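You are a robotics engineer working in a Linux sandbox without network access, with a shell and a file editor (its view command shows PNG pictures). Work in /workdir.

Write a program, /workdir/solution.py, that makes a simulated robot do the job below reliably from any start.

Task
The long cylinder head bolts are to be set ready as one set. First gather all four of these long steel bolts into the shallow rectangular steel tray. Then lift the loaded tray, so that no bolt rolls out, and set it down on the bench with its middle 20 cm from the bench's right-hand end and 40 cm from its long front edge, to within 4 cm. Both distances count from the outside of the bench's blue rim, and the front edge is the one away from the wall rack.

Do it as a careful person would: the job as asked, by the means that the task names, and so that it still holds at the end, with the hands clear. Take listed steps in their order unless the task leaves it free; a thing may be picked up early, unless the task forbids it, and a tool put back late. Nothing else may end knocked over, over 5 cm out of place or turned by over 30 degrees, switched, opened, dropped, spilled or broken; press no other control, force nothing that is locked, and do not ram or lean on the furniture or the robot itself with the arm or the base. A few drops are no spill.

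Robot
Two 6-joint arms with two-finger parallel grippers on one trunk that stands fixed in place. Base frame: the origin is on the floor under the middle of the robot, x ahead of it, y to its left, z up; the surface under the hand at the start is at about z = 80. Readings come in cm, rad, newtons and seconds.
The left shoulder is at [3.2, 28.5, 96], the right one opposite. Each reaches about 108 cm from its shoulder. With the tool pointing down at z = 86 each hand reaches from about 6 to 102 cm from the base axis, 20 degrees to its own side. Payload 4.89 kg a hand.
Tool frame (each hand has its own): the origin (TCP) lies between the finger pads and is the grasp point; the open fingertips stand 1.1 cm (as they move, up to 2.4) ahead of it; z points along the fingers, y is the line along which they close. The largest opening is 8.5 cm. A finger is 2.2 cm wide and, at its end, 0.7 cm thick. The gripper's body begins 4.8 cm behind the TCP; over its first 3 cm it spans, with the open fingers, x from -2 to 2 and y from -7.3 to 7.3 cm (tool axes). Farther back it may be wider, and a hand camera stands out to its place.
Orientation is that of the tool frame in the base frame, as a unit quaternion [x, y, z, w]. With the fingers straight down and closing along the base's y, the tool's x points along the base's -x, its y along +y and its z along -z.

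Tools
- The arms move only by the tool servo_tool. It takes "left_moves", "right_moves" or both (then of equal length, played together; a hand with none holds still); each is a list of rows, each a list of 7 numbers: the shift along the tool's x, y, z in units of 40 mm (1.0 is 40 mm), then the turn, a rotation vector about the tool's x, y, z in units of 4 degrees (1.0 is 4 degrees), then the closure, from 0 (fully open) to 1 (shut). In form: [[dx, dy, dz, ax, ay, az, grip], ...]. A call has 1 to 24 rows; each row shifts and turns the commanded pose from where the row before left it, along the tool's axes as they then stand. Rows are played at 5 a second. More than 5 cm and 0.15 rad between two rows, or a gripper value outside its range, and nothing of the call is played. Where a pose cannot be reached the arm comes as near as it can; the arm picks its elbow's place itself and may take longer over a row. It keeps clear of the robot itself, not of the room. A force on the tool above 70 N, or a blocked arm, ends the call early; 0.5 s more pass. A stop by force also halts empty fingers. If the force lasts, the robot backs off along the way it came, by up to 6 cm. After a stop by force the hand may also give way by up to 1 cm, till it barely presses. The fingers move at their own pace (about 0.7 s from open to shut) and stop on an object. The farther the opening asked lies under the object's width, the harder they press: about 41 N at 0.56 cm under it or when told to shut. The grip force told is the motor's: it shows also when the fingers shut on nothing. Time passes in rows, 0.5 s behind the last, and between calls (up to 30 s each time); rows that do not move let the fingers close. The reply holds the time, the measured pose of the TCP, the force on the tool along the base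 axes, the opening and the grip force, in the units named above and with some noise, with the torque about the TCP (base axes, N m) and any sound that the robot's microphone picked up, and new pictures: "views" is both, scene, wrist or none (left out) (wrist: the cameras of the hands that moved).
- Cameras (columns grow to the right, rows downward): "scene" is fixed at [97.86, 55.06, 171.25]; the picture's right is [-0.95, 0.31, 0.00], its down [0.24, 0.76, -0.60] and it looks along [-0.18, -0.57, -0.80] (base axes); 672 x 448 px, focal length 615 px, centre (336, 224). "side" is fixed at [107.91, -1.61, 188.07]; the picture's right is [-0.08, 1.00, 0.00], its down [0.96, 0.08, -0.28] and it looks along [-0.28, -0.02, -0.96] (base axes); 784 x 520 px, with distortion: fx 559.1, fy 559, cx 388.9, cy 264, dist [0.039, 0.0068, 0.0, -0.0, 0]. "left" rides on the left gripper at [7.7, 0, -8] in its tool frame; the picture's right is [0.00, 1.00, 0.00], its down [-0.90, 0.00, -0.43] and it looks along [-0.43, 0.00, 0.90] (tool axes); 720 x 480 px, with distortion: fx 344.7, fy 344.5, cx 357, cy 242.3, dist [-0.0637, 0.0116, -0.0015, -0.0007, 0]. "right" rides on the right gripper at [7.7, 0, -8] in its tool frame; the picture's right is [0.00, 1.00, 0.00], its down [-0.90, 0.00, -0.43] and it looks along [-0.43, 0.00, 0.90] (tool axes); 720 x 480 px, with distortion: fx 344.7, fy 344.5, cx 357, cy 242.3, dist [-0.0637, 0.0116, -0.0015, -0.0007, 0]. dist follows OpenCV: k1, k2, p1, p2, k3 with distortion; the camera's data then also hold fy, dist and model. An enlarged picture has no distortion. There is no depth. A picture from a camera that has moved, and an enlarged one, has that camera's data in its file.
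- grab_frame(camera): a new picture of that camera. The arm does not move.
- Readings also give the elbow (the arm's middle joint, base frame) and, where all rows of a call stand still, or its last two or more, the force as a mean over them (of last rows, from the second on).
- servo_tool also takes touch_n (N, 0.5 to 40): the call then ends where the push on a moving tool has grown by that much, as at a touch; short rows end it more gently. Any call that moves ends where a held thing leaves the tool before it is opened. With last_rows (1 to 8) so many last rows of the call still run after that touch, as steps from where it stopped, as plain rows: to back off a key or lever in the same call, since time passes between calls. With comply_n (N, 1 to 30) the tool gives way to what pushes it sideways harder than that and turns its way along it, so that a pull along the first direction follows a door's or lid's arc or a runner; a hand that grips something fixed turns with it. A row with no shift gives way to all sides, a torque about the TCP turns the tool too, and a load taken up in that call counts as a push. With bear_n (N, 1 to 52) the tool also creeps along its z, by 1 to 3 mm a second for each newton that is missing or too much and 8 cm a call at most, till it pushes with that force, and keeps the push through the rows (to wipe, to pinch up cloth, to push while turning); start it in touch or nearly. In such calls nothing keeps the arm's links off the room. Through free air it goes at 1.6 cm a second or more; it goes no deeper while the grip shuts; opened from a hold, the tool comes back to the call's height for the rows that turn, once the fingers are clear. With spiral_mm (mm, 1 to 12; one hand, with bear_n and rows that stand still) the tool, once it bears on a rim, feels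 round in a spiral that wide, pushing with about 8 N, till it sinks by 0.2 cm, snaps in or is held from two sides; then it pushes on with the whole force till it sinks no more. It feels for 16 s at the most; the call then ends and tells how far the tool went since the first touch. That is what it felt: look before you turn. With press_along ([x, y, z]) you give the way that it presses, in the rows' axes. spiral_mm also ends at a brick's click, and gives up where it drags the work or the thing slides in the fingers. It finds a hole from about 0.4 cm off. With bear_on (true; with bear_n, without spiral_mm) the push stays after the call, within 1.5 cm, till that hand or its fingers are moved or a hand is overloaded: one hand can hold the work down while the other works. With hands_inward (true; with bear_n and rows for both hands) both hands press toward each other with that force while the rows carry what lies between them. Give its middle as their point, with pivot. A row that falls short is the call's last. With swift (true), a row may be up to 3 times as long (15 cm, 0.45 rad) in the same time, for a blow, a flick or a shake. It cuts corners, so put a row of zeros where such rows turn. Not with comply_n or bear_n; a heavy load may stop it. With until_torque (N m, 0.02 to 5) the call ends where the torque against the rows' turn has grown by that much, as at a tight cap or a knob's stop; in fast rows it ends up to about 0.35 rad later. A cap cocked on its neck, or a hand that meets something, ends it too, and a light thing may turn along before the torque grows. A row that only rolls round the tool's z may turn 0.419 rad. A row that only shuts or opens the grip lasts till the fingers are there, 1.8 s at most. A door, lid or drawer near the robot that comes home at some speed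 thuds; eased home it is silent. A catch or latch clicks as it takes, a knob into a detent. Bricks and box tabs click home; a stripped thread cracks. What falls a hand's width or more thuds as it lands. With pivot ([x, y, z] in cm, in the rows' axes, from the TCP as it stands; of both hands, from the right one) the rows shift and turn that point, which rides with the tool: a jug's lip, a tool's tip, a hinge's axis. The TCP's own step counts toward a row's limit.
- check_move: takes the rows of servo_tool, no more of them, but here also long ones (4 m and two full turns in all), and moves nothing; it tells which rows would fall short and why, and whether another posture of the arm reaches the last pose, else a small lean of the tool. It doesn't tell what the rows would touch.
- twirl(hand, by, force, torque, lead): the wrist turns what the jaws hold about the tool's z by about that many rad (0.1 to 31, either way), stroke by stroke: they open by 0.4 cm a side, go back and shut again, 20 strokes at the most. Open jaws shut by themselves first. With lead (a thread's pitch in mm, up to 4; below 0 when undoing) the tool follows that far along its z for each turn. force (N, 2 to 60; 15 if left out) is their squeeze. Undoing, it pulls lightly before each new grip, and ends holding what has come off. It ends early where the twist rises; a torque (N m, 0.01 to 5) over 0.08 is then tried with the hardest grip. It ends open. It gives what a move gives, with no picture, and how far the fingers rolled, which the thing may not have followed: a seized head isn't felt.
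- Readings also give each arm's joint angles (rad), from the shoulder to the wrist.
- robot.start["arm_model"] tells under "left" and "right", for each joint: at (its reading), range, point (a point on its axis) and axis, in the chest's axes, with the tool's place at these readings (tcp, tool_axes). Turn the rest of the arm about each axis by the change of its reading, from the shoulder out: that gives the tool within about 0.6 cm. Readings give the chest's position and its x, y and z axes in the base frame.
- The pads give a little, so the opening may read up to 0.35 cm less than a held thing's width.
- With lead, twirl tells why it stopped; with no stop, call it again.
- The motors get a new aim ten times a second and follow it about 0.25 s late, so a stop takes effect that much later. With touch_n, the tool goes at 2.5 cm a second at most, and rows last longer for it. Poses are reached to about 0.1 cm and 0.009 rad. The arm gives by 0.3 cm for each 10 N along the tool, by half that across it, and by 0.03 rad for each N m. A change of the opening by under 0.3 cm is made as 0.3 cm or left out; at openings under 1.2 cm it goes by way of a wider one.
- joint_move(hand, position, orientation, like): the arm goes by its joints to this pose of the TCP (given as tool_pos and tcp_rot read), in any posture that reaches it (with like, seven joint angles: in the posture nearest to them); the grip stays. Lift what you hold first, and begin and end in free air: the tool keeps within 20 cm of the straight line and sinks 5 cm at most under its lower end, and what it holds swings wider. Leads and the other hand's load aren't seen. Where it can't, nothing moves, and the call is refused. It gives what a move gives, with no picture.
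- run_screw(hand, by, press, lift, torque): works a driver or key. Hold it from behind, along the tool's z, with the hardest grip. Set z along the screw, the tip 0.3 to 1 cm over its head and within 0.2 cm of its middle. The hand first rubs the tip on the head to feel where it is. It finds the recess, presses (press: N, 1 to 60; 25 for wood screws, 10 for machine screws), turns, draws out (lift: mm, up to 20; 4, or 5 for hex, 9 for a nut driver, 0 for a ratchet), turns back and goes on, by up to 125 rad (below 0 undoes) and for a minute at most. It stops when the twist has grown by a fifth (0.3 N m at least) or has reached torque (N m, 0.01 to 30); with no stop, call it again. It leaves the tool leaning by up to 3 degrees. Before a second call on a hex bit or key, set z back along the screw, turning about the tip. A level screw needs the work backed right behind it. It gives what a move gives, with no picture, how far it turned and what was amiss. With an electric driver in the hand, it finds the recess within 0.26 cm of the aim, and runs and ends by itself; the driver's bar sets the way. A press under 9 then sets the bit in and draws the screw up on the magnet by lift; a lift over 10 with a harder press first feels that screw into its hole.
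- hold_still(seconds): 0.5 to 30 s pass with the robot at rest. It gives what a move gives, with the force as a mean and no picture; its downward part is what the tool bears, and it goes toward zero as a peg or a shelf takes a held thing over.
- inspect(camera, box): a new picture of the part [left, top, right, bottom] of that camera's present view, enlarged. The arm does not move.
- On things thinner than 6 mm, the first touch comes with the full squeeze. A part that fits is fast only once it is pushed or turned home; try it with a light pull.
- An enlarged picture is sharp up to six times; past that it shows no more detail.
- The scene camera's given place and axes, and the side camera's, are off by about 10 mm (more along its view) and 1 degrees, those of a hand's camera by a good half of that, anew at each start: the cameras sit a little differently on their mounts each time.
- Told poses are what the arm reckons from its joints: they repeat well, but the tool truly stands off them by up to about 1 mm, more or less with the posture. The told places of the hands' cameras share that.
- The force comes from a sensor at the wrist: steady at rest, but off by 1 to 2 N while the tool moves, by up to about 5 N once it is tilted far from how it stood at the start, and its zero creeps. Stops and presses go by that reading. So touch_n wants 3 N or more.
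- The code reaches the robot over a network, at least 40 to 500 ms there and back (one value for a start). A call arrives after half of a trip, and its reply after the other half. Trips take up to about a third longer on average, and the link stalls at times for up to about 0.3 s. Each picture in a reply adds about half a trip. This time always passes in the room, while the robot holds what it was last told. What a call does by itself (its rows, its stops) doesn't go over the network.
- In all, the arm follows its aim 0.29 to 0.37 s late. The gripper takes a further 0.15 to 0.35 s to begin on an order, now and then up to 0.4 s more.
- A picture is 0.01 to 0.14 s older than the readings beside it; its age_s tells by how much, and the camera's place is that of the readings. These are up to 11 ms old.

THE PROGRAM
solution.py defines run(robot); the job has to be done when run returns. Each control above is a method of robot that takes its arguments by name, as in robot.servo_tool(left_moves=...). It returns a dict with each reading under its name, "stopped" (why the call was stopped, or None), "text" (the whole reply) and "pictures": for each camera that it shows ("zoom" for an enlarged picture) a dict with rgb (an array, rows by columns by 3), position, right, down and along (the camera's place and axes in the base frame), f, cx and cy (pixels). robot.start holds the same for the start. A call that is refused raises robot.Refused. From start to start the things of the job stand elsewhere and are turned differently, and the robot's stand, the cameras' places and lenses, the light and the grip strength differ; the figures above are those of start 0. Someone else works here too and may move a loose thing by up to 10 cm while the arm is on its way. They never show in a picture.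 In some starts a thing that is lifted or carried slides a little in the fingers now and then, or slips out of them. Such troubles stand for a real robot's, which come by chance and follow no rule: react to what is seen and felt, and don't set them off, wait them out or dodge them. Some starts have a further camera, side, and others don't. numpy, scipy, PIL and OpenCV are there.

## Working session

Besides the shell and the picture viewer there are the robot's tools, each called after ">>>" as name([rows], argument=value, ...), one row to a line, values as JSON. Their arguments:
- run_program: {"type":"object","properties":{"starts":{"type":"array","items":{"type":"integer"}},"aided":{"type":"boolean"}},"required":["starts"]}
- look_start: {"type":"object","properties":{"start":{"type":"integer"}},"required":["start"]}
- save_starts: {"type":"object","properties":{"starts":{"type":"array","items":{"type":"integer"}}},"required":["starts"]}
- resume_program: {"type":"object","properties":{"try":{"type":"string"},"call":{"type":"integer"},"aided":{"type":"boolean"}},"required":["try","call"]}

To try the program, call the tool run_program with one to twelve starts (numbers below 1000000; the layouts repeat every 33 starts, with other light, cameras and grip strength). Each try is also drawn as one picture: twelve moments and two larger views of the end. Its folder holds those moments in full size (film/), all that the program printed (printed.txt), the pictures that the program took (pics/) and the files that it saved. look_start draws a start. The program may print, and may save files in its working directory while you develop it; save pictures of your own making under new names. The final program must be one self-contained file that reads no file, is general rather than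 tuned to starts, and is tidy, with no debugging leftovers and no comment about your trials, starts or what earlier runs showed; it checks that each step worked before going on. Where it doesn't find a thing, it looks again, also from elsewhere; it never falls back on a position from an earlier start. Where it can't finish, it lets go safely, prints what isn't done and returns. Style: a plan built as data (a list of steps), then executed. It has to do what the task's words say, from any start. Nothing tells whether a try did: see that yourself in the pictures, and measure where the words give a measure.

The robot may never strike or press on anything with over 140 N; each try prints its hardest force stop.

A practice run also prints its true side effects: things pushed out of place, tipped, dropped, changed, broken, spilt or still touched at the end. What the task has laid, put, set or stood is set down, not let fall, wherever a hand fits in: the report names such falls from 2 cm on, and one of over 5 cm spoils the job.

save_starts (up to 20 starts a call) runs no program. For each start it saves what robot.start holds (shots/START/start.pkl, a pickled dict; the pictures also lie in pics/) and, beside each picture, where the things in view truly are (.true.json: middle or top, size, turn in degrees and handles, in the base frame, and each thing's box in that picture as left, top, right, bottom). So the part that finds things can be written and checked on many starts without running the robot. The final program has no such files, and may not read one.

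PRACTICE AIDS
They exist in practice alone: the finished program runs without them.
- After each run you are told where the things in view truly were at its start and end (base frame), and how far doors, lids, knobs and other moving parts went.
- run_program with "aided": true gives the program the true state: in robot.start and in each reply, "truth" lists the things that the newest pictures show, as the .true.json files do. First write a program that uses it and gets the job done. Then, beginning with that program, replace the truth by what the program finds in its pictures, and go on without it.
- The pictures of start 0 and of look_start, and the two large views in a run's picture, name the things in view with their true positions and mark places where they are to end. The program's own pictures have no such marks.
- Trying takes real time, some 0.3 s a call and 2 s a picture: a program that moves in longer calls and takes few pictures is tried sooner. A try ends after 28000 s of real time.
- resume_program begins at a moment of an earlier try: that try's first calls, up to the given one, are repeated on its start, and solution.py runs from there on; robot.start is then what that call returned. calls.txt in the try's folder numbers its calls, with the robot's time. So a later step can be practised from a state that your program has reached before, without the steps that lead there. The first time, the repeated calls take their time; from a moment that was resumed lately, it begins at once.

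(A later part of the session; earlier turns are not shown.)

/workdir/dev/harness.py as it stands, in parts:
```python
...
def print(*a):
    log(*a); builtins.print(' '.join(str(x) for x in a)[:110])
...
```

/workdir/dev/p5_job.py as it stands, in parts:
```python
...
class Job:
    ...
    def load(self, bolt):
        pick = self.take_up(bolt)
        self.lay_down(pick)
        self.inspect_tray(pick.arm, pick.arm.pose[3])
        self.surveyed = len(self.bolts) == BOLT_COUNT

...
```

```bash
cd /workdir/dev; cat p3_view.py p4_find.py
```

```text
# ---------------------------------------------------------------- cameras

class Grid:
    """A square of the level plane, sampled in rows along its yaw and columns across it."""

    def __init__(self, centre, half, cell, yaw=0.0):
        self.centre, self.cell, self.yaw = np.asarray(centre, float), cell, yaw
        self.middle = int(round(half / cell))
        self.size = 2 * self.middle + 1

    def point(self, row, column):
        along, across = ((np.asarray(i, float) - self.middle) * self.cell for i in (row, column))
        return self.centre + along[..., None] * unit(self.yaw) + across[..., None] * unit(self.yaw + 90)

    def points(self):
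        return self.point(*np.indices((self.size, self.size)))


class View:
    """A hand camera's picture with its place, corrected by the camera's mounting error."""

    def __init__(self, picture, mount, pose, opening, holding=False):
        self.picture = picture
        self.remount(mount)
        self.clear = np.zeros(picture["rgb"].shape[:2], np.uint8)
        self.clear[3:-3, 3:-3] = 255
        for shape in hand_shapes(opening, holding):
            outline = self.pixels(tcp_of(pose) + np.array(shape) @ tool_axes(pose).T, distorted=False)
            cv2.fillConvexPoly(self.clear, cv2.convexHull(outline.astype(np.int32)), 0)

    def remount(self, mount):
        told = np.array([self.picture[axis] for axis in ("right", "down", "along")])
        self.position = self.picture["position"] + mount[:3] @ told
        self.axes = Rotation.from_rotvec(mount[3:], degrees=True).as_matrix() @ told

    def rays(self, points):
        return (points - self.position) @ self.axes.T

    def on_bench(self, rays):
        directions = rays @ self.axes
        return self.position[:2] + directions[:, :2] * (BENCH_Z - self.position[2]) / directions[:, 2:]

    def pixels(self, points, distorted=True):
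        rays = self.rays(points)
        depth = np.maximum(rays[..., 2], 0.01)
        x, y = rays[..., 0] / depth, rays[..., 1] / depth
        if distorted:
            x, y = np.clip(x, -1.5, 1.5), np.clip(y, -1.5, 1.5)
            k1, k2, p1, p2, k3 = self.picture.get("dist", np.zeros(5))
            r2 = x * x + y * y
            scale = 1 + r2 * (k1 + r2 * (k2 + r2 * k3))
            x, y = (x * scale + 2 * p1 * x * y + p2 * (r2 + 2 * x * x),
                    y * scale + 2 * p2 * x * y + p1 * (r2 + 2 * y * y))
        focal = self.picture["f"]
        return np.stack([self.picture["cx"] + focal * x,
                         self.picture["cy"] + self.picture.get("fy", focal) * y], axis=-1)

    def shows(self, bolt):
        """Whether nearly all of a bolt is in sight, and not from too low an angle."""
        points = np.insert(bolt_points(bolt), 2, BOLT_Z, axis=1)
        where = self.pixels(points)[None].astype(np.float32)
        height = self.position[2] - BOLT_Z
        aside = abs((bolt.centre - self.position[:2]) @ unit(bolt.yaw + 90))
        in_sight = cv2.remap(self.clear, where, None, cv2.INTER_NEAREST) > 0
        return in_sight.mean() > 0.9 and aside < 0.7 * height

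    def from_above(self, grid, z):
        """The picture mapped onto a grid at height z, and which of its cells are in sight."""
        points = np.dstack([grid.points(), np.full((grid.size, grid.size), z)])
        where = self.pixels(points).astype(np.float32)
        pixels_per_cell = self.picture["f"] * grid.cell / (self.position[2] - z)
        rgb = blur(self.picture["rgb"].astype(np.float32), max(0.3, 0.35 * pixels_per_cell))
        return (cv2.remap(rgb, where, None, cv2.INTER_LINEAR, borderMode=cv2.BORDER_REPLICATE),
                cv2.remap(self.clear, where, None, cv2.INTER_NEAREST) > 0)


def hand_shapes(opening, holding):
    """Corner points, in tool axes, of the parts that hide the bench from the hand's camera."""
    inner, tip = opening / 2 - 0.2, 2.6 - 1.3 * (opening / FULL_OPENING) ** 2
    fingers = [[(x, side * y, z) for x in (-1.3, 1.3) for y in (inner, inner + 1.7) for z in (tip, -3)]
               for side in (-1, 1)]
    links = [[(x, side * y, z) for x in (-2, 2)
              for y, z in ((inner, tip - 4), (inner + 3, tip - 4), (inner - 1, -5.5), (8, -5.5))]
             for side in (-1, 1)]
    bolt = [[(x, y, z) for x in (-9, 9) for y in (-0.9, 0.9) for z in (1.3, 2.4)]]
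    return fingers + links + (bolt if holding else [])


def blur(image, sigma):
    return cv2.GaussianBlur(image, (0, 0), sigma)


def log_brightness(rgb):
    return np.log(rgb.mean(axis=2) + 12)


def redness(rgb):
    return np.log((rgb[..., 0] + 12) / (rgb[..., 1] + 12))


def blue_cells(rgb):
    red, green, blue = np.moveaxis(blur(rgb, 1.0), 2, 0)
    return (blue > 1.4 * red + 10) & (blue > 1.05 * green)


def peak_offset(before, peak, after):
    """Where between its neighbours a sampled peak really lies."""
    return float(np.clip(0.5 * (before - after) / min(before - 2 * peak + after, -1e-9), -0.5, 0.5))


def bench_pattern(view, grid):
    """The fine pattern of the bench's top, and where the bare top is in sight."""
    rgb, in_sight = view.from_above(grid, BENCH_Z)
    detail = blur(log_brightness(rgb), 1.0) - blur(log_brightness(rgb), 4.0)
    tint = blur(redness(rgb), 3.0)
    return detail / np.sqrt(blur(detail ** 2, 8.0) + 1e-5), in_sight & (tint > 0.6 * np.median(tint[in_sight]))


def matching_spots(first, second, grid, search):
    """Pairs of places at which two maps show the same patch of the bench's pattern."""
    seen = first[1] & second[1]
    half, wide, pairs = 22, 22 + search, []
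    for row, column in product(range(wide, grid.size - wide, 24), repeat=2):
        around = np.s_[row - wide:row + wide + 1, column - wide:column + wide + 1]
        if seen[around].mean() < 0.95:
            continue
        patch = first[0][row - half:row + half + 1, column - half:column + half + 1]
        likeness = cv2.matchTemplate(second[0][around], patch, cv2.TM_CCOEFF_NORMED)
        i, j = np.unravel_index(likeness.argmax(), likeness.shape)
        if likeness[i, j] > 0.5 and 0 < i < 2 * search and 0 < j < 2 * search:
            moved = (row + i - search + peak_offset(*likeness[i - 1:i + 2, j]),
                     column + j - search + peak_offset(*likeness[i, j - 1:j + 2]))
            pairs.append([[*grid.point(row, column), BENCH_Z], [*grid.point(*moved), BENCH_Z]])
    return np.reshape(pairs, (-1, 2, 3))


def calibrate(views):
    """The camera's mounting error that makes the views agree on the bench, or None."""
    grid = Grid(np.mean([view.position[:2] for view in views], axis=0), 32, 0.1)
    mount, matches = np.zeros(6), []

    def misfits(guess):
        for view in views:
            view.remount(guess)
        return np.concatenate([a.on_bench(rays_a) - b.on_bench(rays_b) for a, rays_a, b, rays_b in matches])

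    rounds = [([pair], 8) for pair in zip(views, views[1:])] + [(list(combinations(views, 2)), 5)]
    for pairs, search in rounds:
        maps = {view: bench_pattern(view, grid) for view in set().union(*pairs)}
        for a, b in pairs:
            spots = matching_spots(maps[a], maps[b], grid, search)
            matches.append((a, a.rays(spots[:, 0]), b, b.rays(spots[:, 1])))
        for scale in (0.3, 0.07):
            mount = least_squares(lambda guess: np.append(misfits(guess), 0.15 * guess), mount,
                                  loss="cauchy", f_scale=scale).x
        errors = np.linalg.norm(misfits(mount), axis=1)
    return mount if np.count_nonzero(errors < 0.2) > max(100, 0.7 * len(errors)) else None


# ---------------------------------------------------------------- finding things

LEAST_RIM_EVIDENCE = 0.25


class LineMap:
    """How strongly straight edges of each direction show in a view, seen from above."""

    def __init__(self, view, centre, half, cell, z, sharpness):
        self.grid = Grid(centre, half, cell)
        rgb, in_sight = view.from_above(self.grid, z)
        by_blue_rim = cv2.dilate(blue_cells(rgb).astype(np.uint8), np.ones((15, 15))) > 0
        self.in_sight = cv2.erode((in_sight & ~by_blue_rim).astype(np.float32), np.ones((3, 3)))
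        self.brightness = log_brightness(rgb)
        xx = yy = xy = 0.0
        for channel in (self.brightness, 2 * redness(rgb)):
            gx, gy = np.gradient(blur(channel, sharpness / cell) - blur(channel, 0.5 / cell), cell)
            xx, yy, xy = xx + gx * gx, yy + gy * gy, xy + gx * gy
        strength = xx + yy + 0.35 ** 2
        self.doubled = np.dstack([(xx - yy) / strength, 2 * xy / strength]).astype(np.float32)

    def turned(self, yaw):
        """A grid along the yaw and, on it: the evidence for lines along it (negative for
        lines across it), what is in sight, and the brightness."""
        grid = Grid(self.grid.centre, self.grid.middle * self.grid.cell, self.grid.cell, yaw)
        turn = cv2.getRotationMatrix2D((grid.middle, grid.middle), -yaw, 1.0)
        lines = self.doubled @ -unit(2 * yaw).astype(np.float32) * self.in_sight
        return grid, *(cv2.warpAffine(image, turn, lines.shape)
                       for image in (lines, self.in_sight, self.brightness))


def strip_mean(image, cell, length, width, along=0.0, across=0.0):
    """For each cell, the image's mean over a strip that lies at this offset from the cell."""
    size = [2 * int(extent / cell / 2) + 1 for extent in (width, length)]
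    shift = np.array([[1, 0, -across / cell], [0, 1, -along / cell]])
    return cv2.warpAffine(cv2.blur(image, size, borderType=cv2.BORDER_CONSTANT), shift, image.shape)


def best_rim(line_map, yaws, reach):
    """The best-fitting rim, and for each of its sides the evidence and the part in sight."""
    best, cell = (-np.inf, None, None), line_map.grid.cell
    length, width = 2 * TRAY_HALF - 2.5
    for yaw in yaws:
        grid, lines, in_sight, _ = line_map.turned(yaw)
        score, sides = 0.0, []
        for sign, size, outward in ((1, (length, 0), (0, 1)), (1, (length, 0), (0, -1)),
                                    (-1, (0, width), (1, 0)), (-1, (0, width), (-1, 0))):
            rim, beyond = ((TRAY_HALF + offset) * outward for offset in (-0.15, 0.35))
            seen = strip_mean(in_sight, cell, *size, *rim)
            edge, outside = (sign * strip_mean(lines, cell, *size, *at) / (seen + 0.05) for at in (rim, beyond))
            score = score + (edge - 0.4 * np.maximum(outside, 0) - 0.2) * np.minimum(1, 2.5 * seen)
            sides.append((edge, seen))
        near = slice(grid.middle - int(reach / cell), grid.middle + int(reach / cell) + 1)
        window = score[near, near]
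        spot = tuple(np.add(np.unravel_index(window.argmax(), window.shape), near.start))
        if score[spot] > best[0]:
            best = score[spot], Tray(grid.point(*spot), yaw), np.array([[e[spot], s[spot]] for e, s in sides])
    return best[1:]


def rim_profile(rgb, in_sight, cell):
    """For a strip along one wall, how much each column looks like the top of the rim:
    a thin bright line, with grey steel on its inside and the reddish bench on its outside."""
    bright, tint = (cv2.blur(image, (1, int(2.0 / cell))) for image in (log_brightness(rgb), redness(rgb)))
    ridge = blur(bright, 0.05 / cell) - blur(bright, 0.13 / cell)
    step = np.gradient(blur(tint, 0.1 / cell), cell, axis=1)
    edge = np.abs(np.gradient(blur(bright, 0.06 / cell), cell, axis=1))
    evidence = np.tanh(ridge / 0.15) + 0.6 * np.tanh(step / 0.25) + 0.5 * np.tanh(edge / 3)
    seen = cv2.erode(in_sight.astype(np.float32), np.ones((9, 9)))
    return (evidence * seen).sum(axis=0) / (seen.sum(axis=0) + 2.0 / cell)


def fit_rim(view, tray, reach=1.3, cell=0.05):
    """The tray's exact place, fitted to the bright line of its rim."""
    best, border = (-np.inf, None), 8
    margin = int(reach / cell) + border
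    for yaw in tray.yaw + np.arange(-3, 3.1, 0.75):
        grid = Grid(tray.centre, TRAY_HALF[0] + reach + 0.5, cell, yaw)
        maps = view.from_above(grid, RIM_Z)
        score, centre = 0.0, tray.centre
        for axis in (0, 1):
            rim = grid.middle + round((TRAY_HALF[axis] - 0.05) / cell)
            extent = grid.middle + round((TRAY_HALF[1 - axis] - 1.2) / cell)
            wall = np.s_[grid.size - extent:extent, rim - margin:rim + margin + 1]
            profile = 0.0
            for way in (1, -1):
                strips = (np.ascontiguousarray(np.swapaxes(m, 0, 1 - axis)[:, ::way][wall]) for m in maps)
                profile = profile + rim_profile(*strips, cell)[border:-border][::way]
            score += profile.max()
            centre = centre + (profile.argmax() - len(profile) // 2) * cell * unit(yaw + 90 * axis)
        if score > best[0]:
            best = score, Tray(centre, yaw)
    return best[1]


def rim_near(view, tray):
    """The best rim close to an expected one, with the evidence for each side that is in sight."""
    line_map = LineMap(view, tray.centre, 14, 0.08, RIM_Z, 0.06)
    tray, sides = best_rim(line_map, tray.yaw + np.arange(-4, 4.1, 1.0), 0.8)
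    return tray, sides[sides[:, 1] > 0.3, 0]


def find_tray(view, around, reach):
    """The tray, searched for in any direction round a point, or None."""
    line_map = LineMap(view, around, 13 + reach, 0.2, RIM_Z, 0.12)
    tray, evidence = rim_near(view, best_rim(line_map, range(0, 180, 3), reach)[0])
    return fit_rim(view, tray) if len(evidence) >= 3 and evidence.min() > LEAST_RIM_EVIDENCE else None


def tray_gone(view, tray):
    """Whether a side of the tray is missing from where the view ought to show it."""
    return rim_near(view, tray)[1].min(initial=1.0) < LEAST_RIM_EVIDENCE


# The look of a bolt from above, as strips: what shows there, its weight, and the strip's
# length, width and place along the bolt, counted from the middle toward the head.
BOLT_LOOK = [("lines", 1.0, 7.2, 1.2, 1.4), ("ridge", 0.5, 7.2, 0, 1.4),            # bright shank
             ("lines", 0.5, 3.6, 1.2, -4.5), ("rod", 0.25, 3.6, 0, -4.5),           # thread
             ("lines", -0.6, 1.2, 1.2, 5.9), ("ridge", 0.3, 1.2, 0, 5.9),           # head
             ("lines", -0.3, 2.0, 1.2, 7.9), ("ridge", -0.25, 2.0, 0, 8.1),         # nothing beyond it
             ("lines", -0.4, 2.0, 1.2, -7.7), ("ridge", -0.1, 2.0, 0, -7.9)]
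CLEAR_SCORE, FAINT_SCORE = 1.5, 1.15    # a faint likeness counts only where a bolt is expected


def bolt_candidates(line_map, yaw, least_score):
    """The places that look like a bolt along this line, as (score, bolt)."""
    grid, lines, in_sight, brightness = line_map.turned(yaw)

    def contrast(width, flank):
        sides = [strip_mean(brightness, grid.cell, 1.0, width, 0, way * flank) for way in (0, -1, 1)]
        return np.tanh((sides[0] - (sides[1] + sides[2]) / 2) / 0.25) * in_sight

    ridge = contrast(0.3, 0.5)
    shows = {"lines": lines, "ridge": ridge, "rod": np.maximum(ridge, -contrast(0.8, 1.1))}
    for way in (1, -1):
        score = sum(weight * strip_mean(shows[what], grid.cell, length, width, way * along)
                    for what, weight, length, width, along in BOLT_LOOK)
        peaks = (score > least_score) & (score == cv2.dilate(score, np.ones((31, 7))))
        for row, column in zip(*np.nonzero(peaks)):
            yield score[row, column], Bolt(grid.point(row, column), wrap(yaw + 90 - 90 * way))


def part_of_wall(view, tray, bolt):
    """Whether what looks like a bolt runs along a wall's foot or along its top."""
    points = bolt_points(bolt)
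    nearer = (RIM_Z - BOLT_Z) / (view.position[2] - BOLT_Z)
    at_foot = outside_rim(tray, points)
    at_top = outside_rim(tray, points + nearer * (view.position[:2] - points))
    return np.mean((np.abs(at_foot + 0.5) < 0.9) | (np.abs(at_top + 0.1) < 0.45)) > 0.6


def overlap(bolt, other):
    """The part of a bolt's length that is too close to another for them to be two."""
    gaps = np.linalg.norm(bolt_points(bolt)[:, None] - bolt_points(other), axis=-1)
    return np.mean(gaps.min(axis=1) < 1.3)


def find_bolts(view, around, reach, tray, least_score):
    """The bolts that a view shows round a point, the clearest first."""
    line_map = LineMap(view, around, reach + 9, 0.125, BOLT_Z, 0.08)
    candidates = [found for yaw in np.arange(0, 180, 2.5)
                  for found in bolt_candidates(line_map, yaw, least_score)]
    bolts = []
    for _, bolt in sorted(candidates, key=lambda found: -found[0]):
        if (distance(bolt.centre, around) < reach and view.shows(bolt)
                and not part_of_wall(view, tray, bolt) and all(overlap(bolt, b) < 0.5 for b in bolts)):
            bolts.append(bolt)
    return bolts[:BOLT_COUNT]


def find_goal(view):
    """The tray's goal, measured from the outside of the bench's blue rim, or None."""
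    grid = Grid(view.position[:2], 40, 0.15)
    rgb, in_sight = view.from_above(grid, BENCH_Z)
    blue = blue_cells(rgb) & in_sight
    outlines = [grid.points()[blue & ~np.roll(blue, 1, axis) & np.roll(in_sight, 4, axis)] for axis in (0, 1)]

    def edge(axis, yaw):
        """The length and the place of the longest straight piece of an outline."""
        places = np.sort(outlines[axis] @ unit(yaw + 90 * axis))
        counts = np.searchsorted(places, places + 0.35) - np.arange(len(places))
        return counts.max() * grid.cell, np.median(places[counts.argmax():][:counts.max()])

    if not all(len(outline) for outline in outlines):
        return None
    yaws = np.arange(-15, 15.1, 0.25)
    lengths = np.array([edge(0, yaw)[0] + edge(1, yaw)[0] for yaw in yaws])
    yaw = np.median(yaws[lengths > 0.97 * lengths.max()])
    (front_length, front), (end_length, end) = edge(0, yaw), edge(1, yaw)
    if front_length < 15 or end_length < 8:
        return None
    return (front + FROM_FRONT) * unit(yaw) + (end + FROM_END) * unit(yaw + 90)
```

```bash
cd /workdir/dev; cat p5_job.py
```

```text
# ---------------------------------------------------------------- the job

# Poses of the left hand, mirrored for the right one, that show the bench from varied sides.
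CALIBRATION_POSES = np.array([[64, 22, 104, 0, -15, 0], [70, 20, 102, -45, -15, 0], [80, 18, 100, -90, -15, 0],
                              [70, 16, 92, -135, -15, 0], [60, 16, 92, -45, 0, 0]], float)
# Where to look, one after the other: the hand, the point on the bench, the distance, the heading.
CORNER_LOOKOUTS = [("right", (60, -24), 40, 0), ("right", (56, -32), 44, 30), ("right", (54, -14), 46, 60)]
BENCH_LOOKOUTS = [("left", (77, 0), 43, 0), ("left", (92, 6), 40, -90), ("left", (74, 12), 36, -45),
                  ("right", (78, -16), 40, 0), ("right", (90, -10), 36, 80), ("left", (62, 0), 38, -90)]
EASY_REACH = (78, -22), (97, 14)        # corners of the area to which a stray tray is drawn
GOAL_TOLERANCE = 2.0
BOLT_WIDTHS, WALL_WIDTHS = (0.65, 1.3), (0.12, 0.6)     # what the gripper reads on these


class Job:
    """What is known about the bench, and the actions and checks of the plan."""

    def __init__(self, robot):
        self.robot, self.body = robot, Body(robot)
        self.arms = list(self.body.arms.values())
        self.mounts = {}
        self.goal = self.tray = self.doubted_tray = None
        self.bolts = []
        self.stowed = 0                 # bolts left in the tray, whether they show or not
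        self.failed_holds = 0
        self.surveyed = self.lifted = False
        self.grip_heights = {}

    # ---- hands

    def holds(self, arm):
        return arm.opening == 0 and self.body.width(arm) > 0.12

    def rise(self, arms):
        low = {arm: at_height(arm.pose, HOVER_Z) for arm in arms if arm.pose[2] < HOVER_Z - 1}
        if low:
            self.body.go(low, step=2.5)

    def park(self, arm):
        if distance(arm.pose[:3], park_pose(arm)[:3]) > 2:
            self.rise([arm])
            self.body.go({arm: park_pose(arm)})

    def bring(self, arm, pose):
        """Take an empty hand to a pose above the things, with the other hand out of its way."""
        self.park(next(other for other in self.arms if other is not arm))
        self.rise([arm])
        self.body.go({arm: pose})

    def grip(self, holds, widths):
        """Lower the open hands, shut them and make sure that each has what it came for."""
        self.body.move(holds, step=1.5, touch_n=8)
        if any(arm.pose[2] > hold[2] + 0.35 for arm, hold in holds.items()):
            raise Setback("a finger met something on its way down")
        self.grip_heights = {arm: hold[2] for arm, hold in holds.items()}
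        self.body.set_opening(holds, 0)
        if not all(widths[0] < self.body.width(arm) < widths[1] for arm in holds):
            raise Setback("the fingers missed")

    def carry(self, targets, step):
        self.body.go(targets, step=step, eased=True, loaded=True)
        if not all(self.holds(arm) for arm in targets):
            raise Setback("the load slipped out")

    def lower(self, arms, touch):
        """Bring loaded hands down to where they gripped, or until the load rests on something."""
        high = {arm: at_height(arm.pose, self.grip_heights[arm] - 0.1) for arm in arms
                if self.holds(arm) and arm.pose[2] > self.grip_heights[arm] + 0.2}
        if high:
            self.body.move(high, step=1, touch_n=touch, loaded=True)

    def let_go(self):
        """Set down whatever is held, open the fingers a little and draw them out upward."""
        shut = [arm for arm in self.arms if arm.opening == 0]
        if len(shut) > 1:
            self.lower(shut, touch=14)
        for arm in shut:
            self.lower([arm], touch=6)
        if shut:
            self.body.set_opening(shut, RELEASE_OPENING + max(0, self.body.width(shut[0]) - 1))
        self.rise(self.arms)

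    # ---- looking

    def look(self, arm):
        picture = self.robot.grab_frame(camera=arm.name)["pictures"][arm.name]
        return View(picture, self.mounts.get(arm, np.zeros(6)), arm.pose, self.body.width(arm), self.holds(arm))

    def look_at(self, name, point, reach, yaw):
        arm = self.body.arms[name]
        self.rise([arm])
        arm.opening = FULL_OPENING
        self.bring(arm, viewing_pose(arm, np.array(point, float), reach, yaw))
        return self.look(arm)

    def note_tray(self, tray):
        """Take over the tray's new place; the bolts in it have moved with it."""
        if self.tray:
            turn = wrap(tray.yaw - self.tray.yaw, 180)
            self.bolts = [Bolt(moved_along(bolt.centre, self.tray, tray.centre, turn), bolt.yaw + turn)
                          if lies_inside(self.tray, bolt) else bolt for bolt in self.bolts]
        self.tray = tray

    def note_bolts(self, view, around, reach, least_score=CLEAR_SCORE):
        """Take over what a view shows round a point, and keep what it cannot show."""
        found = find_bolts(view, around, reach, self.tray, least_score)
        kept = [bolt for bolt in self.bolts
                if (distance(bolt.centre, around) > reach - 1 or not view.shows(bolt))
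                and all(overlap(bolt, other) < 0.5 for other in found)]
        self.bolts = found + kept

    def inspect_tray(self, arm, yaw):
        """Look straight into the tray for its exact place and the bolts in and beside it."""
        view = self.look_at(arm.name, self.tray.centre, 34, yaw)
        tray = find_tray(view, self.tray.centre, 12)
        if tray is None:
            raise Setback("the tray is not where it was")
        self.note_tray(tray)
        self.note_bolts(view, tray.centre, 13)

    def confirm_tray(self, arm):
        """Make sure that the tray is still there. A doubt that a survey has settled is not raised twice."""
        if self.doubted_tray and distance(self.doubted_tray.centre, self.tray.centre) < 0.5:
            return
        if tray_gone(self.look(arm), self.tray):
            self.doubted_tray = self.tray
            raise Setback("the tray has been moved")

    def loaded(self):
        return [bolt for bolt in self.bolts if lies_inside(self.tray, bolt)]

    def loose(self):
        """The bolts that are not yet in the tray: any on its rim first, then from the left."""
        loose = [bolt for bolt in self.bolts if not lies_inside(self.tray, bolt)]
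        return sorted(loose, key=lambda b: (outside_rim(self.tray, bolt_points(b)).min() > 0, -b.centre[1]))

    def pick_for(self, bolt):
        others = [other for other in self.bolts if other is not bolt]
        return plan_pick(self.arms, bolt, self.tray, others, [b for b in self.loaded() if b is not bolt])

    def askew(self):
        """The bolts that lie crosswise in the tray and can be taken up, the worst first."""
        def slant(bolt):
            return abs(wrap(bolt.yaw - self.tray.yaw, 180))

        crosswise = sorted((bolt for bolt in self.loaded() if slant(bolt) > 15), key=slant, reverse=True)
        return [bolt for bolt in crosswise if (pick := self.pick_for(bolt)) and pick.room > 0]

    # ---- checks

    def cameras_calibrated(self):
        return len(self.mounts) == len(self.arms)

    def goal_known(self):
        return self.goal is not None

    def things_known(self):
        return self.surveyed

    def tray_in_reach(self):
        if self.tray_at_goal():
            return True
        if self.loose() and not (self.pick_for(self.loose()[0])
                                 and any(reaches_lane(arm, self.tray, 1.5) for arm in self.arms)):
            return False
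        return bool(plan_carries(self.arms, self.tray, [], self.goal))

    def bolts_straight(self):
        return self.lifted or not self.askew()

    def tray_holds(self, count):
        return len(self.loose()) <= BOLT_COUNT - count

    def tray_at_goal(self):
        return self.lifted and distance(self.tray.centre, self.goal) < GOAL_TOLERANCE

    def hands_clear(self):
        return all(arm.opening > 0 and arm.pose[2] > HOVER_Z + 5 for arm in self.arms)

    # ---- actions

    def calibrate_cameras(self, attempt):
        views = {arm: [] for arm in self.arms if arm not in self.mounts}
        for pose in CALIBRATION_POSES + attempt * np.array([-3, 1, -1, 0, 0, 0]):
            self.body.go({arm: pose * [1, SIDE[arm.name], 1, SIDE[arm.name], 1, 1] for arm in self.arms})
            for arm in views:
                views[arm].append(self.look(arm))
        for arm in views:
            mount = calibrate(views[arm])
            if mount is not None:
                self.mounts[arm] = mount

    def measure_goal(self, attempt):
        self.goal = find_goal(self.look_at(*CORNER_LOOKOUTS[attempt]))

    def survey(self, attempt):
        """Look over the bench from one place after another until all the things are found."""
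        self.tray, self.bolts, views = None, [], []
        for name, point, reach, yaw in BENCH_LOOKOUTS:
            view = self.look_at(name, point, reach - 3 * attempt, yaw - 10 * attempt * SIDE[name])
            views.append((view, np.array(point, float)))
            tray = self.tray or find_tray(view, np.array(point, float), 30)
            if tray is None:
                continue
            self.note_tray(tray)
            while views:
                self.note_bolts(*views.pop(0), 30, CLEAR_SCORE - 0.07 * attempt)
            if self.loaded() or self.stowed or len(self.bolts) != BOLT_COUNT:
                arm = self.body.arms["left" if tray.centre[1] > -5 else "right"]
                self.inspect_tray(arm, -60 * SIDE[arm.name])
            if len(self.bolts) == BOLT_COUNT:
                break
        if self.tray is None:
            raise Setback("the tray is nowhere to be seen")
        if len(self.loose()) + max(self.stowed, len(self.loaded())) < BOLT_COUNT:
            raise Setback("a bolt is nowhere to be seen")
        self.surveyed = True

    def fetch_tray(self, attempt):
        """Slide a tray that stands too far off to where both hands reach it."""
        spot = np.clip(self.tray.centre, *(np.array(EASY_REACH) - [2 * attempt, 0]))
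        fetch = plan_fetch(self.arms, self.tray, self.bolts, spot)
        if fetch is None or distance(spot, self.tray.centre) < 1:
            raise Setback("a thing lies out of reach")
        arm, hold = fetch
        arm.opening = WALL_OPENING
        self.bring(arm, at_height(hold, HOVER_Z))
        self.grip({arm: hold}, WALL_WIDTHS)
        self.carry({arm: carried(hold, self.tray, spot, 0)}, step=1)
        self.let_go()
        self.surveyed = False

    def take_up(self, bolt):
        """Look at a bolt from close by, then grip and lift it; returns the pick."""
        for _ in range(3):
            pick = self.pick_for(bolt)
            if pick is None:
                raise Setback("a bolt lies out of reach")
            self.rise([pick.arm])
            pick.arm.opening = FULL_OPENING
            self.bring(pick.arm, at_height(pick.pose, HOVER_Z))
            seen = find_bolts(self.look(pick.arm), bolt.centre, 3, self.tray, FAINT_SCORE)
            better = next((other for other in seen if overlap(other, bolt) > 0.5), None)
            if better is None:
                raise Setback("a bolt is not where it was")
            self.bolts = [better if other is bolt else other for other in self.bolts]
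            bolt, first, pick = better, pick, self.pick_for(better)
            if pick and pick.arm is first.arm and abs(pick.pose[3] - first.pose[3]) < 20:
                break
        else:
            raise Setback("no grasp of a bolt was found")
        pick.arm.opening = pick.opening
        self.body.go({pick.arm: at_height(pick.pose, HOVER_Z)}, still=2)
        self.grip({pick.arm: pick.pose}, BOLT_WIDTHS)
        self.bolts = [other for other in self.bolts if other is not bolt]
        self.stowed, self.lifted = BOLT_COUNT - 1 - len(self.loose()), False
        self.carry({pick.arm: raised(pick.pose, BOLT_LIFT)}, step=1.2)
        return pick

    def lay_down(self, pick):
        """Lay the held bolt in the next free lane; if that is blocked, take it back."""
        arm = pick.arm
        laying = plan_laying(pick, self.tray, free_lane(arm, self.tray, self.loaded()))
        over = at_height(laying, laying[2] + BOLT_LIFT - 0.3)
        try:
            self.carry({arm: over - [*(4 * unit(laying[3])), 0, 0, 0, 0]}, step=3)
            self.confirm_tray(arm)
            self.carry({arm: over}, step=2)
            self.body.move({arm: laying}, step=1, touch_n=6)
            if self.holds(arm) and arm.pose[2] > laying[2] + 1.4:
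                raise Setback("the bolt met something above the tray's floor")
        except Setback:
            if self.holds(arm):
                self.carry({arm: at_height(arm.pose, over[2])}, step=1.2)
                self.carry({arm: raised(pick.pose, BOLT_LIFT)}, step=3)
            raise
        finally:
            self.stowed += int(outside_rim(self.tray, arm.pose[:2]) < 0)
        self.body.set_opening([arm], RELEASE_OPENING)

    def load(self, bolt):
        pick = self.take_up(bolt)
        self.lay_down(pick)
        self.inspect_tray(pick.arm, pick.arm.pose[3])
        self.surveyed = len(self.bolts) == BOLT_COUNT

    def straighten_bolt(self, attempt):
        self.load(self.askew()[0])

    def load_bolt(self, attempt):
        self.load(self.loose()[0])

    def carry_tray(self, attempt):
        """Take the tray by two opposite walls, lift it level and set it down at the goal."""
        ways = plan_carries(self.arms, self.tray, self.loaded(), self.goal)
        holds, turn = ways[self.failed_holds % len(ways)]
        self.rise(self.arms)
        for arm in sorted(self.arms, key=lambda arm: distance(arm.pose[:2], self.tray.centre)):
            arm.opening = WALL_OPENING
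            self.body.go({arm: raised(holds[arm], 5)})
        self.confirm_tray(self.arms[0])
        self.failed_holds += 1
        self.grip(holds, WALL_WIDTHS)
        self.failed_holds = 0
        self.carry({arm: raised(hold, TRAY_LIFT) for arm, hold in holds.items()}, step=1)
        self.lifted = True
        self.carry({arm: raised(carried(hold, self.tray, self.goal, turn), TRAY_LIFT)
                    for arm, hold in holds.items()}, step=3)
        self.let_go()
        self.note_tray(Tray(self.goal, self.tray.yaw + turn))
        self.inspect_tray(self.body.arms["right"], 0)
        self.surveyed = len(self.loaded()) == BOLT_COUNT

    def clear_hands(self, attempt):
        self.let_go()
        for arm in self.arms:
            self.park(arm)

    def recover(self):
        """After a setback: leave everything lying safely, to be looked for afresh."""
        self.surveyed = False
        try:
            self.let_go()
        except (Setback, self.robot.Refused) as trouble:
            print(f"While letting go: {trouble}")


Step = namedtuple("Step", "name is_done action tries optional", defaults=[False])


def make_plan(job):
    return [
        Step("calibrate the hand cameras", job.cameras_calibrated, job.calibrate_cameras, 3),
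        Step("measure the goal from the bench's rim", job.goal_known, job.measure_goal, len(CORNER_LOOKOUTS)),
        Step("find the tray and the bolts", job.things_known, job.survey, 3),
        Step("bring the tray within reach", job.tray_in_reach, job.fetch_tray, 4),
        Step("straighten the bolts in the tray", job.bolts_straight, job.straighten_bolt, 4, optional=True),
        *(Step(f"lay bolt {count} in the tray", partial(job.tray_holds, count), job.load_bolt, 15)
          for count in range(1, BOLT_COUNT + 1)),
        Step("carry the tray to its place", job.tray_at_goal, job.carry_tray, 20),
        Step("clear the hands", job.hands_clear, job.clear_hands, 2),
    ]


def execute(plan, job):
    """Keep working on the first step whose check fails; returns the steps left undone."""
    attempts = dict.fromkeys(plan, 0)
    while True:
        for step in plan:
            if step.is_done():
                attempts[step] = 0
            elif attempts[step] < step.tries:
                break
            elif not step.optional:
                return plan[plan.index(step):]
        else:
            return []
        try:
            step.action(attempts[step])
        except (Setback, job.robot.Refused) as trouble:
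            print(f"Setback in '{step.name}': {trouble}")
            job.recover()
        attempts[step] += 1


def run(robot):
    job = Job(robot)
    undone = execute(make_plan(job), job)
    if undone:
        job.recover()
        print("Not done: " + "; ".join(step.name for step in undone if not step.optional))
    else:
        print(f"Done: the loaded tray stands {distance(job.tray.centre, job.goal):.1f} cm from its place.")
```

```bash
cd /workdir/dev; cat harness.py inject.py; cat data.py; cat show.py; cat t21.py; cat t23.py
```

```text
# ======================= development harness (not part of the final program)
import pickle, time as _time, builtins, traceback
_LOG = open('log.txt', 'w')
_S = dict(k=0, job=None, act='')
def log(*a):
    job = _S['job']; t = job.body.reply.get('time_s', 0) if job else 0
    _LOG.write(f'{t:6.1f} ' + ' '.join(str(x) for x in a) + '\n'); _LOG.flush()
def print(*a):
    log(*a); builtins.print(' '.join(str(x) for x in a)[:110])
np.set_printoptions(precision=2, suppress=True, linewidth=200)
def _fmt(job):
    t = job.tray
    return (f'tray {t.centre} {t.yaw:.1f} ' if t else 'no tray ') + ' '.join(f'({b.centre[0]:.1f},{b.centre[1]:.1f},{b.yaw:.0f}{"i" if t and lies_inside(t,b) else ""})' for b in job.bolts) + f' stowed {job.stowed}'
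_look = Job.look
def _look2(self, arm):
    v = _look(self, arm); _S['k'] += 1
    import sys
    tag = sys._getframe(1).f_code.co_name
    if tag == 'look_at': tag = sys._getframe(2).f_code.co_name
    pickle.dump(dict(tag=tag, arm=arm.name, pic=v.picture, pose=arm.pose, width=self.body.width(arm), holding=self.holds(arm), mount=self.mounts.get(arm, np.zeros(6)),
                     tray=tuple(self.tray) if self.tray else None, bolts=[tuple(b) for b in self.bolts]), open(f'v{_S["k"]:03d}_{tag}.pkl', 'wb'))
    log('  look', _S['k'], tag, arm.name, arm.pose)
    return v
Job.look = _look2
_move = Body.move
def _move2(self, targets, *a, **k):
    r = _move(self, targets, *a, **k)
    if r or k.get('touch_n'): log('  move', [(arm.name, (arm.pose - t)[:3], self.width(arm)) for arm, t in targets.items()], (r or '')[:90])
    return r
Body.move = _move2
def _wrap(name):
    f = getattr(Job, name)
    def g(self, *a):
        _S['job'] = self; log(name, *[x for x in a if isinstance(x, int)]); c = _time.process_time()
        try: return f(self, *a)
        finally:
            if name == 'calibrate_cameras': log('   ->', {arm.name: m for arm, m in self.mounts.items()}, round(_time.process_time() - c, 1))
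            elif name == 'measure_goal': log('   ->', self.goal)
            else: log('   ->', _fmt(self), 'cpu', round(_time.process_time() - c, 1))
    setattr(Job, name, g)
for _n in 'calibrate_cameras measure_goal survey fetch_tray straighten_bolt load_bolt carry_tray clear_hands'.split(): _wrap(_n)

# ---- wrong beliefs, as if things had been moved (development only)
_I = dict(rng=None, n={})
def _count(key):
    _I['n'][key] = _I['n'].get(key, 0) + 1; return _I['n'][key]
def _shift(lo=3, hi=9): return _I['rng'].uniform(lo, hi) * unit(_I['rng'].uniform(0, 360))
def _shift_tray(job):
    for _ in range(50):
        t = Tray(job.tray.centre + _shift(), job.tray.yaw)
        if t.centre[0] < 98 and t.centre[1] < 16 and plan_carries(job.arms, t, [], job.goal) and all(outside_rim(t, bolt_points(b)).min() > .8 for b in job.loose()): break
    else: return
    log('INJECT tray belief', job.tray.centre, '->', t.centre); job.note_tray(t)
_survey = Job.survey
def _survey2(self, attempt):
    _survey(self, attempt)
    if _count('survey') == 1:
        _I['rng'] = rng = np.random.default_rng(int(self.robot.start['pictures']['scene']['rgb'].sum()))
        for _ in range(200):
            spot = self.tray.centre + rng.uniform(6, 10) * unit(rng.uniform(-80, 100)); t = Tray(spot, self.tray.yaw)
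            f = plan_fetch(self.arms[:1], self.tray, self.bolts, spot)
            if f and abs(f[1][4]) <= 35 and all(outside_rim(t, bolt_points(b)).min() > .8 for b in self.bolts): break
        arm, hold = f; log('INJECT real drag', self.tray.centre, '->', spot)
        arm.opening = WALL_OPENING; self.bring(arm, at_height(hold, HOVER_Z)); self.grip({arm: hold}, WALL_WIDTHS)
        self.carry({arm: carried(hold, self.tray, spot, 0)}, step=1); self.let_go()
Job.survey = _survey2
_take = Job.take_up
def _take2(self, bolt):
    n = _count('take')
    if n == 3:
        b = Bolt(bolt.centre + _shift(2, 6), bolt.yaw); log('INJECT bolt belief', bolt.centre, b.centre)
        self.bolts = [b if o is bolt else o for o in self.bolts]; bolt = b
    return _take(self, bolt)
Job.take_up = _take2
_grip = Job.grip
def _grip2(self, holds, widths):
    if widths is BOLT_WIDTHS and _count('grip') == 3:
        d = _shift(1.5, 5); log('INJECT grip offset', d)
        holds = {a: h + [*d, 0, 0, 0, 0] for a, h in holds.items()}
        self.body.go({a: at_height(h, HOVER_Z) for a, h in holds.items()})
    return _grip(self, holds, widths)
Job.grip = _grip2
_lay = Job.lay_down
def _lay2(self, pick):
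    if len(self.loaded()) == 2 and _count('lay') == 1:
        old = self.tray; _shift_tray(self)
        lane = free_lane(pick.arm, self.tray, self.loaded())
        if lane is None or plan_laying(pick, self.tray, lane) is None: self.note_tray(old)
        else: self.doubted_tray = self.tray
    return _lay(self, pick)
Job.lay_down = _lay2
_carry = Job.carry_tray
def _carry2(self, attempt):
    n = _count('carry')
    if n <= 2: _shift_tray(self)
    if n == 2: self.doubted_tray = self.tray
    return _carry(self, attempt)
Job.carry_tray = _carry2
import pickle,glob,sys,os,time,numpy as np,cv2
src=''.join(open(f'/workdir/dev/{n}.py').read() for n in ('p1_core','p2_plan','p3_view','p4_find') if os.path.exists(f'/workdir/dev/{n}.py'))
exec(compile(src,'sol','exec'),globals())
from mont import mont
def load(f): return pickle.load(open(f,'rb'))
def mk(d,mount=np.zeros(6)):
    w=d['reading'][d['arm']+'_gripper_width']
    return View(d['pic'],mount,d['pose'],w,d['tag'] in('lift','short','over') and .7<w<1.3)
RUNS=sorted(glob.glob('/workdir/runs/00[67]_*'))
def mounts(): return pickle.load(open('/workdir/dev/mounts.pkl','rb'))
def mk2(d): return View(d['pic'],d['mount'],d['pose'],d['width'],d['holding'])
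def draw(v,tray,B,c,half=14,cell=.06,z=None):
    g=Grid(c,half,cell); rgb,ok=v.from_above(g,z or BOLT_Z); rgb[~ok]*=.5
    im=np.ascontiguousarray(rgb[::-1,::-1,::-1].astype(np.uint8))
    px=lambda p:tuple((g.middle-(np.array(p)-g.centre)/cell)[::-1].round().astype(int).tolist())
    for b in B:
        P=bolt_points(b); cv2.line(im,px(P[0]),px(P[-1]),(0,255,0),1); cv2.circle(im,px(P[-1]),4,(0,0,255),1)
    if tray:
        for a,b in product((-1,1),repeat=2): cv2.circle(im,px(tray.centre+a*10*unit(tray.yaw)+b*7.5*unit(tray.yaw+90)),3,(0,255,255),1)
    return im
def sheet(ims,cols=4,out='m1.png'):
    ims=list(ims)
    while len(ims)%cols: ims.append(ims[0]*0)
    cv2.imwrite(out,np.vstack([np.hstack(ims[k:k+cols]) for k in range(0,len(ims),cols)]))
def cands(v,around,reach,least=1.0):
    lm=LineMap(v,around,reach+9,0.125,BOLT_Z,0.08)
    C=sorted([f for y in np.arange(0,180,2.5) for f in bolt_candidates(lm,y,least) if distance(f[1].centre,around)<reach],key=lambda f:-f[0])
    return C
from data import *
# usage: show.py run cx cy n1 n2 ...
run=sys.argv[1]; c=np.array(sys.argv[2:4],float); ims=[]
for n in map(int,sys.argv[4:]):
    d=load(glob.glob(f'/workdir/runs/{run}/v{n:03d}*')[0]); v=mk2(d); tray=Tray(*d['tray']) if d['tray'] else None
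    t=find_tray(v,c,14); tray=t or tray
    B=find_bolts(v,c,13,tray,FAINT_SCORE if d['tag']=='take_up' else CLEAR_SCORE)
    im=draw(v,t,B,c); cv2.putText(im,f"{n} {d['tag']}",(4,14),0,.5,(0,255,255)); ims.append(im)
sheet(ims)
from data import *
import collections
exec(open('p5_job.py').read())
start=load('/workdir/shots/0/start.pkl'); arms=[Arm(start,n) for n in SIDE]
import json
L=[]
for n in range(23):
    T=[t for f in glob.glob(f'/workdir/shots/{n}/**/*.true.json',recursive=True) for t in (lambda j:j if isinstance(j,list) else j.get('things',j))(json.load(open(f)))]
    tr=[t for t in T if t['name'].endswith('tray') and 'centre' in t][0]; g=[t for t in T if 'workbench' in t['name']][0]
    B={tuple(t['centre'][:2]) for t in T if t['name'].endswith('bolt')}
    L.append((Tray(np.array(tr['centre'][:2]),tr['yaw']),[Bolt(np.array(b),0.) for b in sorted(B,key=lambda b:-b[1])],np.array(g['top'][:2])+[4,-16]))
pickle.dump([(tuple(t),[tuple(b) for b in B],g) for t,B,g in L],open('layouts.pkl','wb'))
rng=np.random.default_rng(0); C=collections.Counter()
def feasible(tray,B,goal):
    B=list(B); ins=[]
    if not plan_carries(arms,tray,[],goal): return 'carry'
    while B:
        b=B.pop(0); pk=plan_pick(arms,b,tray,B+ins,ins)
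        if pk is None: return f'pick{len(ins)}'
        m=free_lane(pk.arm,tray,ins)
        if gap_to_bolts(bolt_points(Bolt(m,tray.yaw)),ins)<1.5: return f'tight{len(ins)}'
        ins.append(Bolt(m,tray.yaw))
    return 'ok'
for k in range(230):
    tray,B,goal=L[k%23]; d=rng.uniform(4,10)*unit(rng.uniform(0,360))
    if k<138:
        t2=Tray(tray.centre+d,tray.yaw+rng.uniform(-20,20))
        if min(outside_rim(t2,bolt_points(b)).min() for b in B)<1: continue
        r=feasible(t2,B,goal)
        if r!='ok':
            spot=np.clip(t2.centre,*EASY_REACH); f=plan_fetch(arms,t2,B,spot); r2=feasible(Tray(spot,t2.yaw),B,goal)
            print(k%23,t2.centre.round(1),round(t2.yaw),r,'fetch',f and (f[0].name,f[1].round()),r2)
        C['tray',r]+=1
    else:
        i=rng.integers(4); B=list(B); B[i]=Bolt(B[i].centre+d,rng.uniform(-60,60))
        if outside_rim(tray,bolt_points(B[i])).min()<1 or gap_to_bolts(bolt_points(B[i]),B[:i]+B[i+1:])<1.6: continue
        r=feasible(tray,B,goal); C['bolt',r]+=1
        if r!='ok': print(k%23,tray,B[i],r)
print(C)
from data import *
import collections
from multiprocessing import Pool
cv2.setNumThreads(1)
M=mounts()
def tint_steps(view,tray):
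    g=Grid(tray.centre,13,0.15,tray.yaw); rgb,ok=view.from_above(g,RIM_Z); t=redness(rgb); loc=in_tray_axes(tray,g.points()); out=[]
    for axis,way in product((0,1),(1,-1)):
        d=way*loc[...,axis]-TRAY_HALF[axis]; m=ok&(np.abs(loc[...,1-axis])<TRAY_HALF[1-axis]-1.2)
        a,b=m&(d>.4)&(d<1.6),m&(d<-.4)&(d>-1.6)
        if min(a.sum(),b.sum())>200: out.append(np.median(t[a])-np.median(t[b]))
    return np.array(out)
def one(f):
    d=load(f); run=os.path.dirname(f); rng=np.random.default_rng(len(f)+int(f.split('/v')[1][:2]))
    v=mk(d,M[run,d['arm']]); tr=Tray(np.array(d['tray']['centre'][:2]),d['tray']['yaw'])
    t=find_tray(v,tr.centre,11); e=None if t is None else distance(t.centre,tr.centre)
    res=[]
    for k in range(8):
        h=Tray(tr.centre+rng.uniform(2,6)*unit(tr.yaw+45*k),tr.yaw); ev=rim_near(v,h)[1]
        res.append((k%4,len(ev),ev.min(initial=1),tint_steps(v,h).min(initial=1)))
    return d['tag'],e,tint_steps(v,tr).min(initial=1),res
fs=[f for run in RUNS for f in sorted(glob.glob(run+'/v*.pkl')) if f[:-4].split('_')[-1] in('short','wall')]
with Pool(2) as p: R=p.map(one,fs)
for tag in('short','wall'):
    r=[x for x in R if x[0]==tag]
    print(tag,len(r),'found',sum(x[1] is not None for x in r),'err',np.sort([x[1] for x in r if x[1] is not None])[-5:].round(2),'true tint',np.sort([x[2] for x in r])[:6].round(2))
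    H=np.array([(*h,x[1] is not None) for x in r for h in x[3]])
    print('  near test catches',(H[:,2]<.25).mean().round(2),'+wide',((H[:,2]<.25)|(H[:,4]>0)).mean().round(2),'tint<.03',(H[:,3]<.03).mean().round(2),'near|tint',((H[:,2]<.25)|(H[:,3]<.03)).mean().round(2))
```

```bash
cd /workdir/dev; mkdir -p bak; cp p*.py bak/; python3 - <<'E'
import pickle,numpy as np
for n,(t,B,g) in enumerate(pickle.load(open('layouts.pkl','rb'))): print(n,t[0].round(1),round(t[1]),[b[0].round().astype(int).tolist() for b in B],g.round(1))
E
sed -i "s|    print('  near test|    print('  false tint alarms',np.mean([x[2]<.03 for x in r]).round(3))\n    print('  near test|" t23.py; time python3 t23.py
```

```text
0 [91.6  8.1] 77 [[74, 14], [74, 4], [74, -6], [74, -16]] [ 89. -17.]
1 [90.8 10.4] -85 [[74, 14], [74, 4], [74, -6], [74, -16]] [ 89. -17.]
2 [92.  14.6] 79 [[74, 19], [74, 9], [74, -1], [74, -11]] [ 89. -12.]
3 [90.4  5.1] -86 [[74, 9], [74, -1], [74, -11], [74, -21]] [ 89. -22.]
4 [90.6  2.1] -92 [[74, 9], [74, -1], [74, -11], [74, -21]] [ 89. -22.]
5 [86.9  5.2] -79 [[68, 9], [68, -1], [68, -11], [68, -21]] [ 84. -22.]
6 [86.3  7.1] 77 [[68, 14], [68, 4], [68, -6], [68, -16]] [ 84. -17.]
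7 [92.5 10.9] -9 [[74, 14], [74, 4], [74, -6], [74, -16]] [ 89. -17.]
8 [97.3  2.7] -86 [[78, 9], [78, -1], [78, -11], [78, -21]] [ 94. -22.]
9 [97.8  5.4] -87 [[78, 9], [78, -1], [78, -11], [78, -21]] [ 94. -22.]
10 [84.6 14.1] -93 [[68, 19], [68, 9], [68, -1], [68, -11]] [ 84. -12.]
11 [92.7  3.3] -74 [[74, 9], [74, -1], [74, -11], [74, -21]] [ 89. -22.]
12 [91.9 10.5] 107 [[74, 14], [74, 4], [74, -6], [74, -16]] [ 89. -17.]
13 [96.6  3.1] 84 [[78, 9], [78, -1], [78, -11], [78, -21]] [ 94. -22.]
14 [97.7 10.1] -101 [[78, 14], [78, 4], [78, -6], [78, -16]] [ 94. -17.]
15 [91. 14.] -90 [[74, 19], [74, 9], [74, -1], [74, -11]] [ 89. -12.]
16 [91.5  8.7] 0 [[74, 14], [74, 4], [74, -6], [74, -16]] [ 89. -17.]
17 [92.9  9.7] -174 [[74, 14], [74, 4], [74, -6], [74, -16]] [ 89. -17.]
18 [84.7  2.9] 89 [[68, 9], [68, -1], [68, -11], [68, -21]] [ 84. -22.]
19 [96.  4.] -90 [[78, 9], [78, -1], [78, -11], [78, -21]] [ 94. -22.]
20 [91.  4.] -90 [[74, 9], [74, -1], [74, -11], [74, -21]] [ 89. -22.]
21 [86.  9.] -90 [[68, 14], [68, 4], [68, -6], [68, -16]] [ 84. -17.]
22 [91.  9.] -90 [[74, 14], [74, 4], [74, -6], [74, -16]] [ 89. -17.]
short 61 found 53 err [0.24 0.24 0.25 0.25 0.28] true tint [-0.06 -0.05  0.    0.    0.01  0.06]
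  false tint alarms 0.082
  near test catches 0.82 +wide 0.95 tint<.03 0.83 near|tint 0.85
wall 34 found 14 err [0.18 0.18 0.22 0.25 2.17] true tint [0.06 0.06 0.06 0.07 0.07 0.07]
  false tint alarms 0.0
  near test catches 0.73 +wide 0.84 tint<.03 0.99 near|tint 0.99
real	1m15.576s
user	2m21.021s
sys	0m8.533s
```

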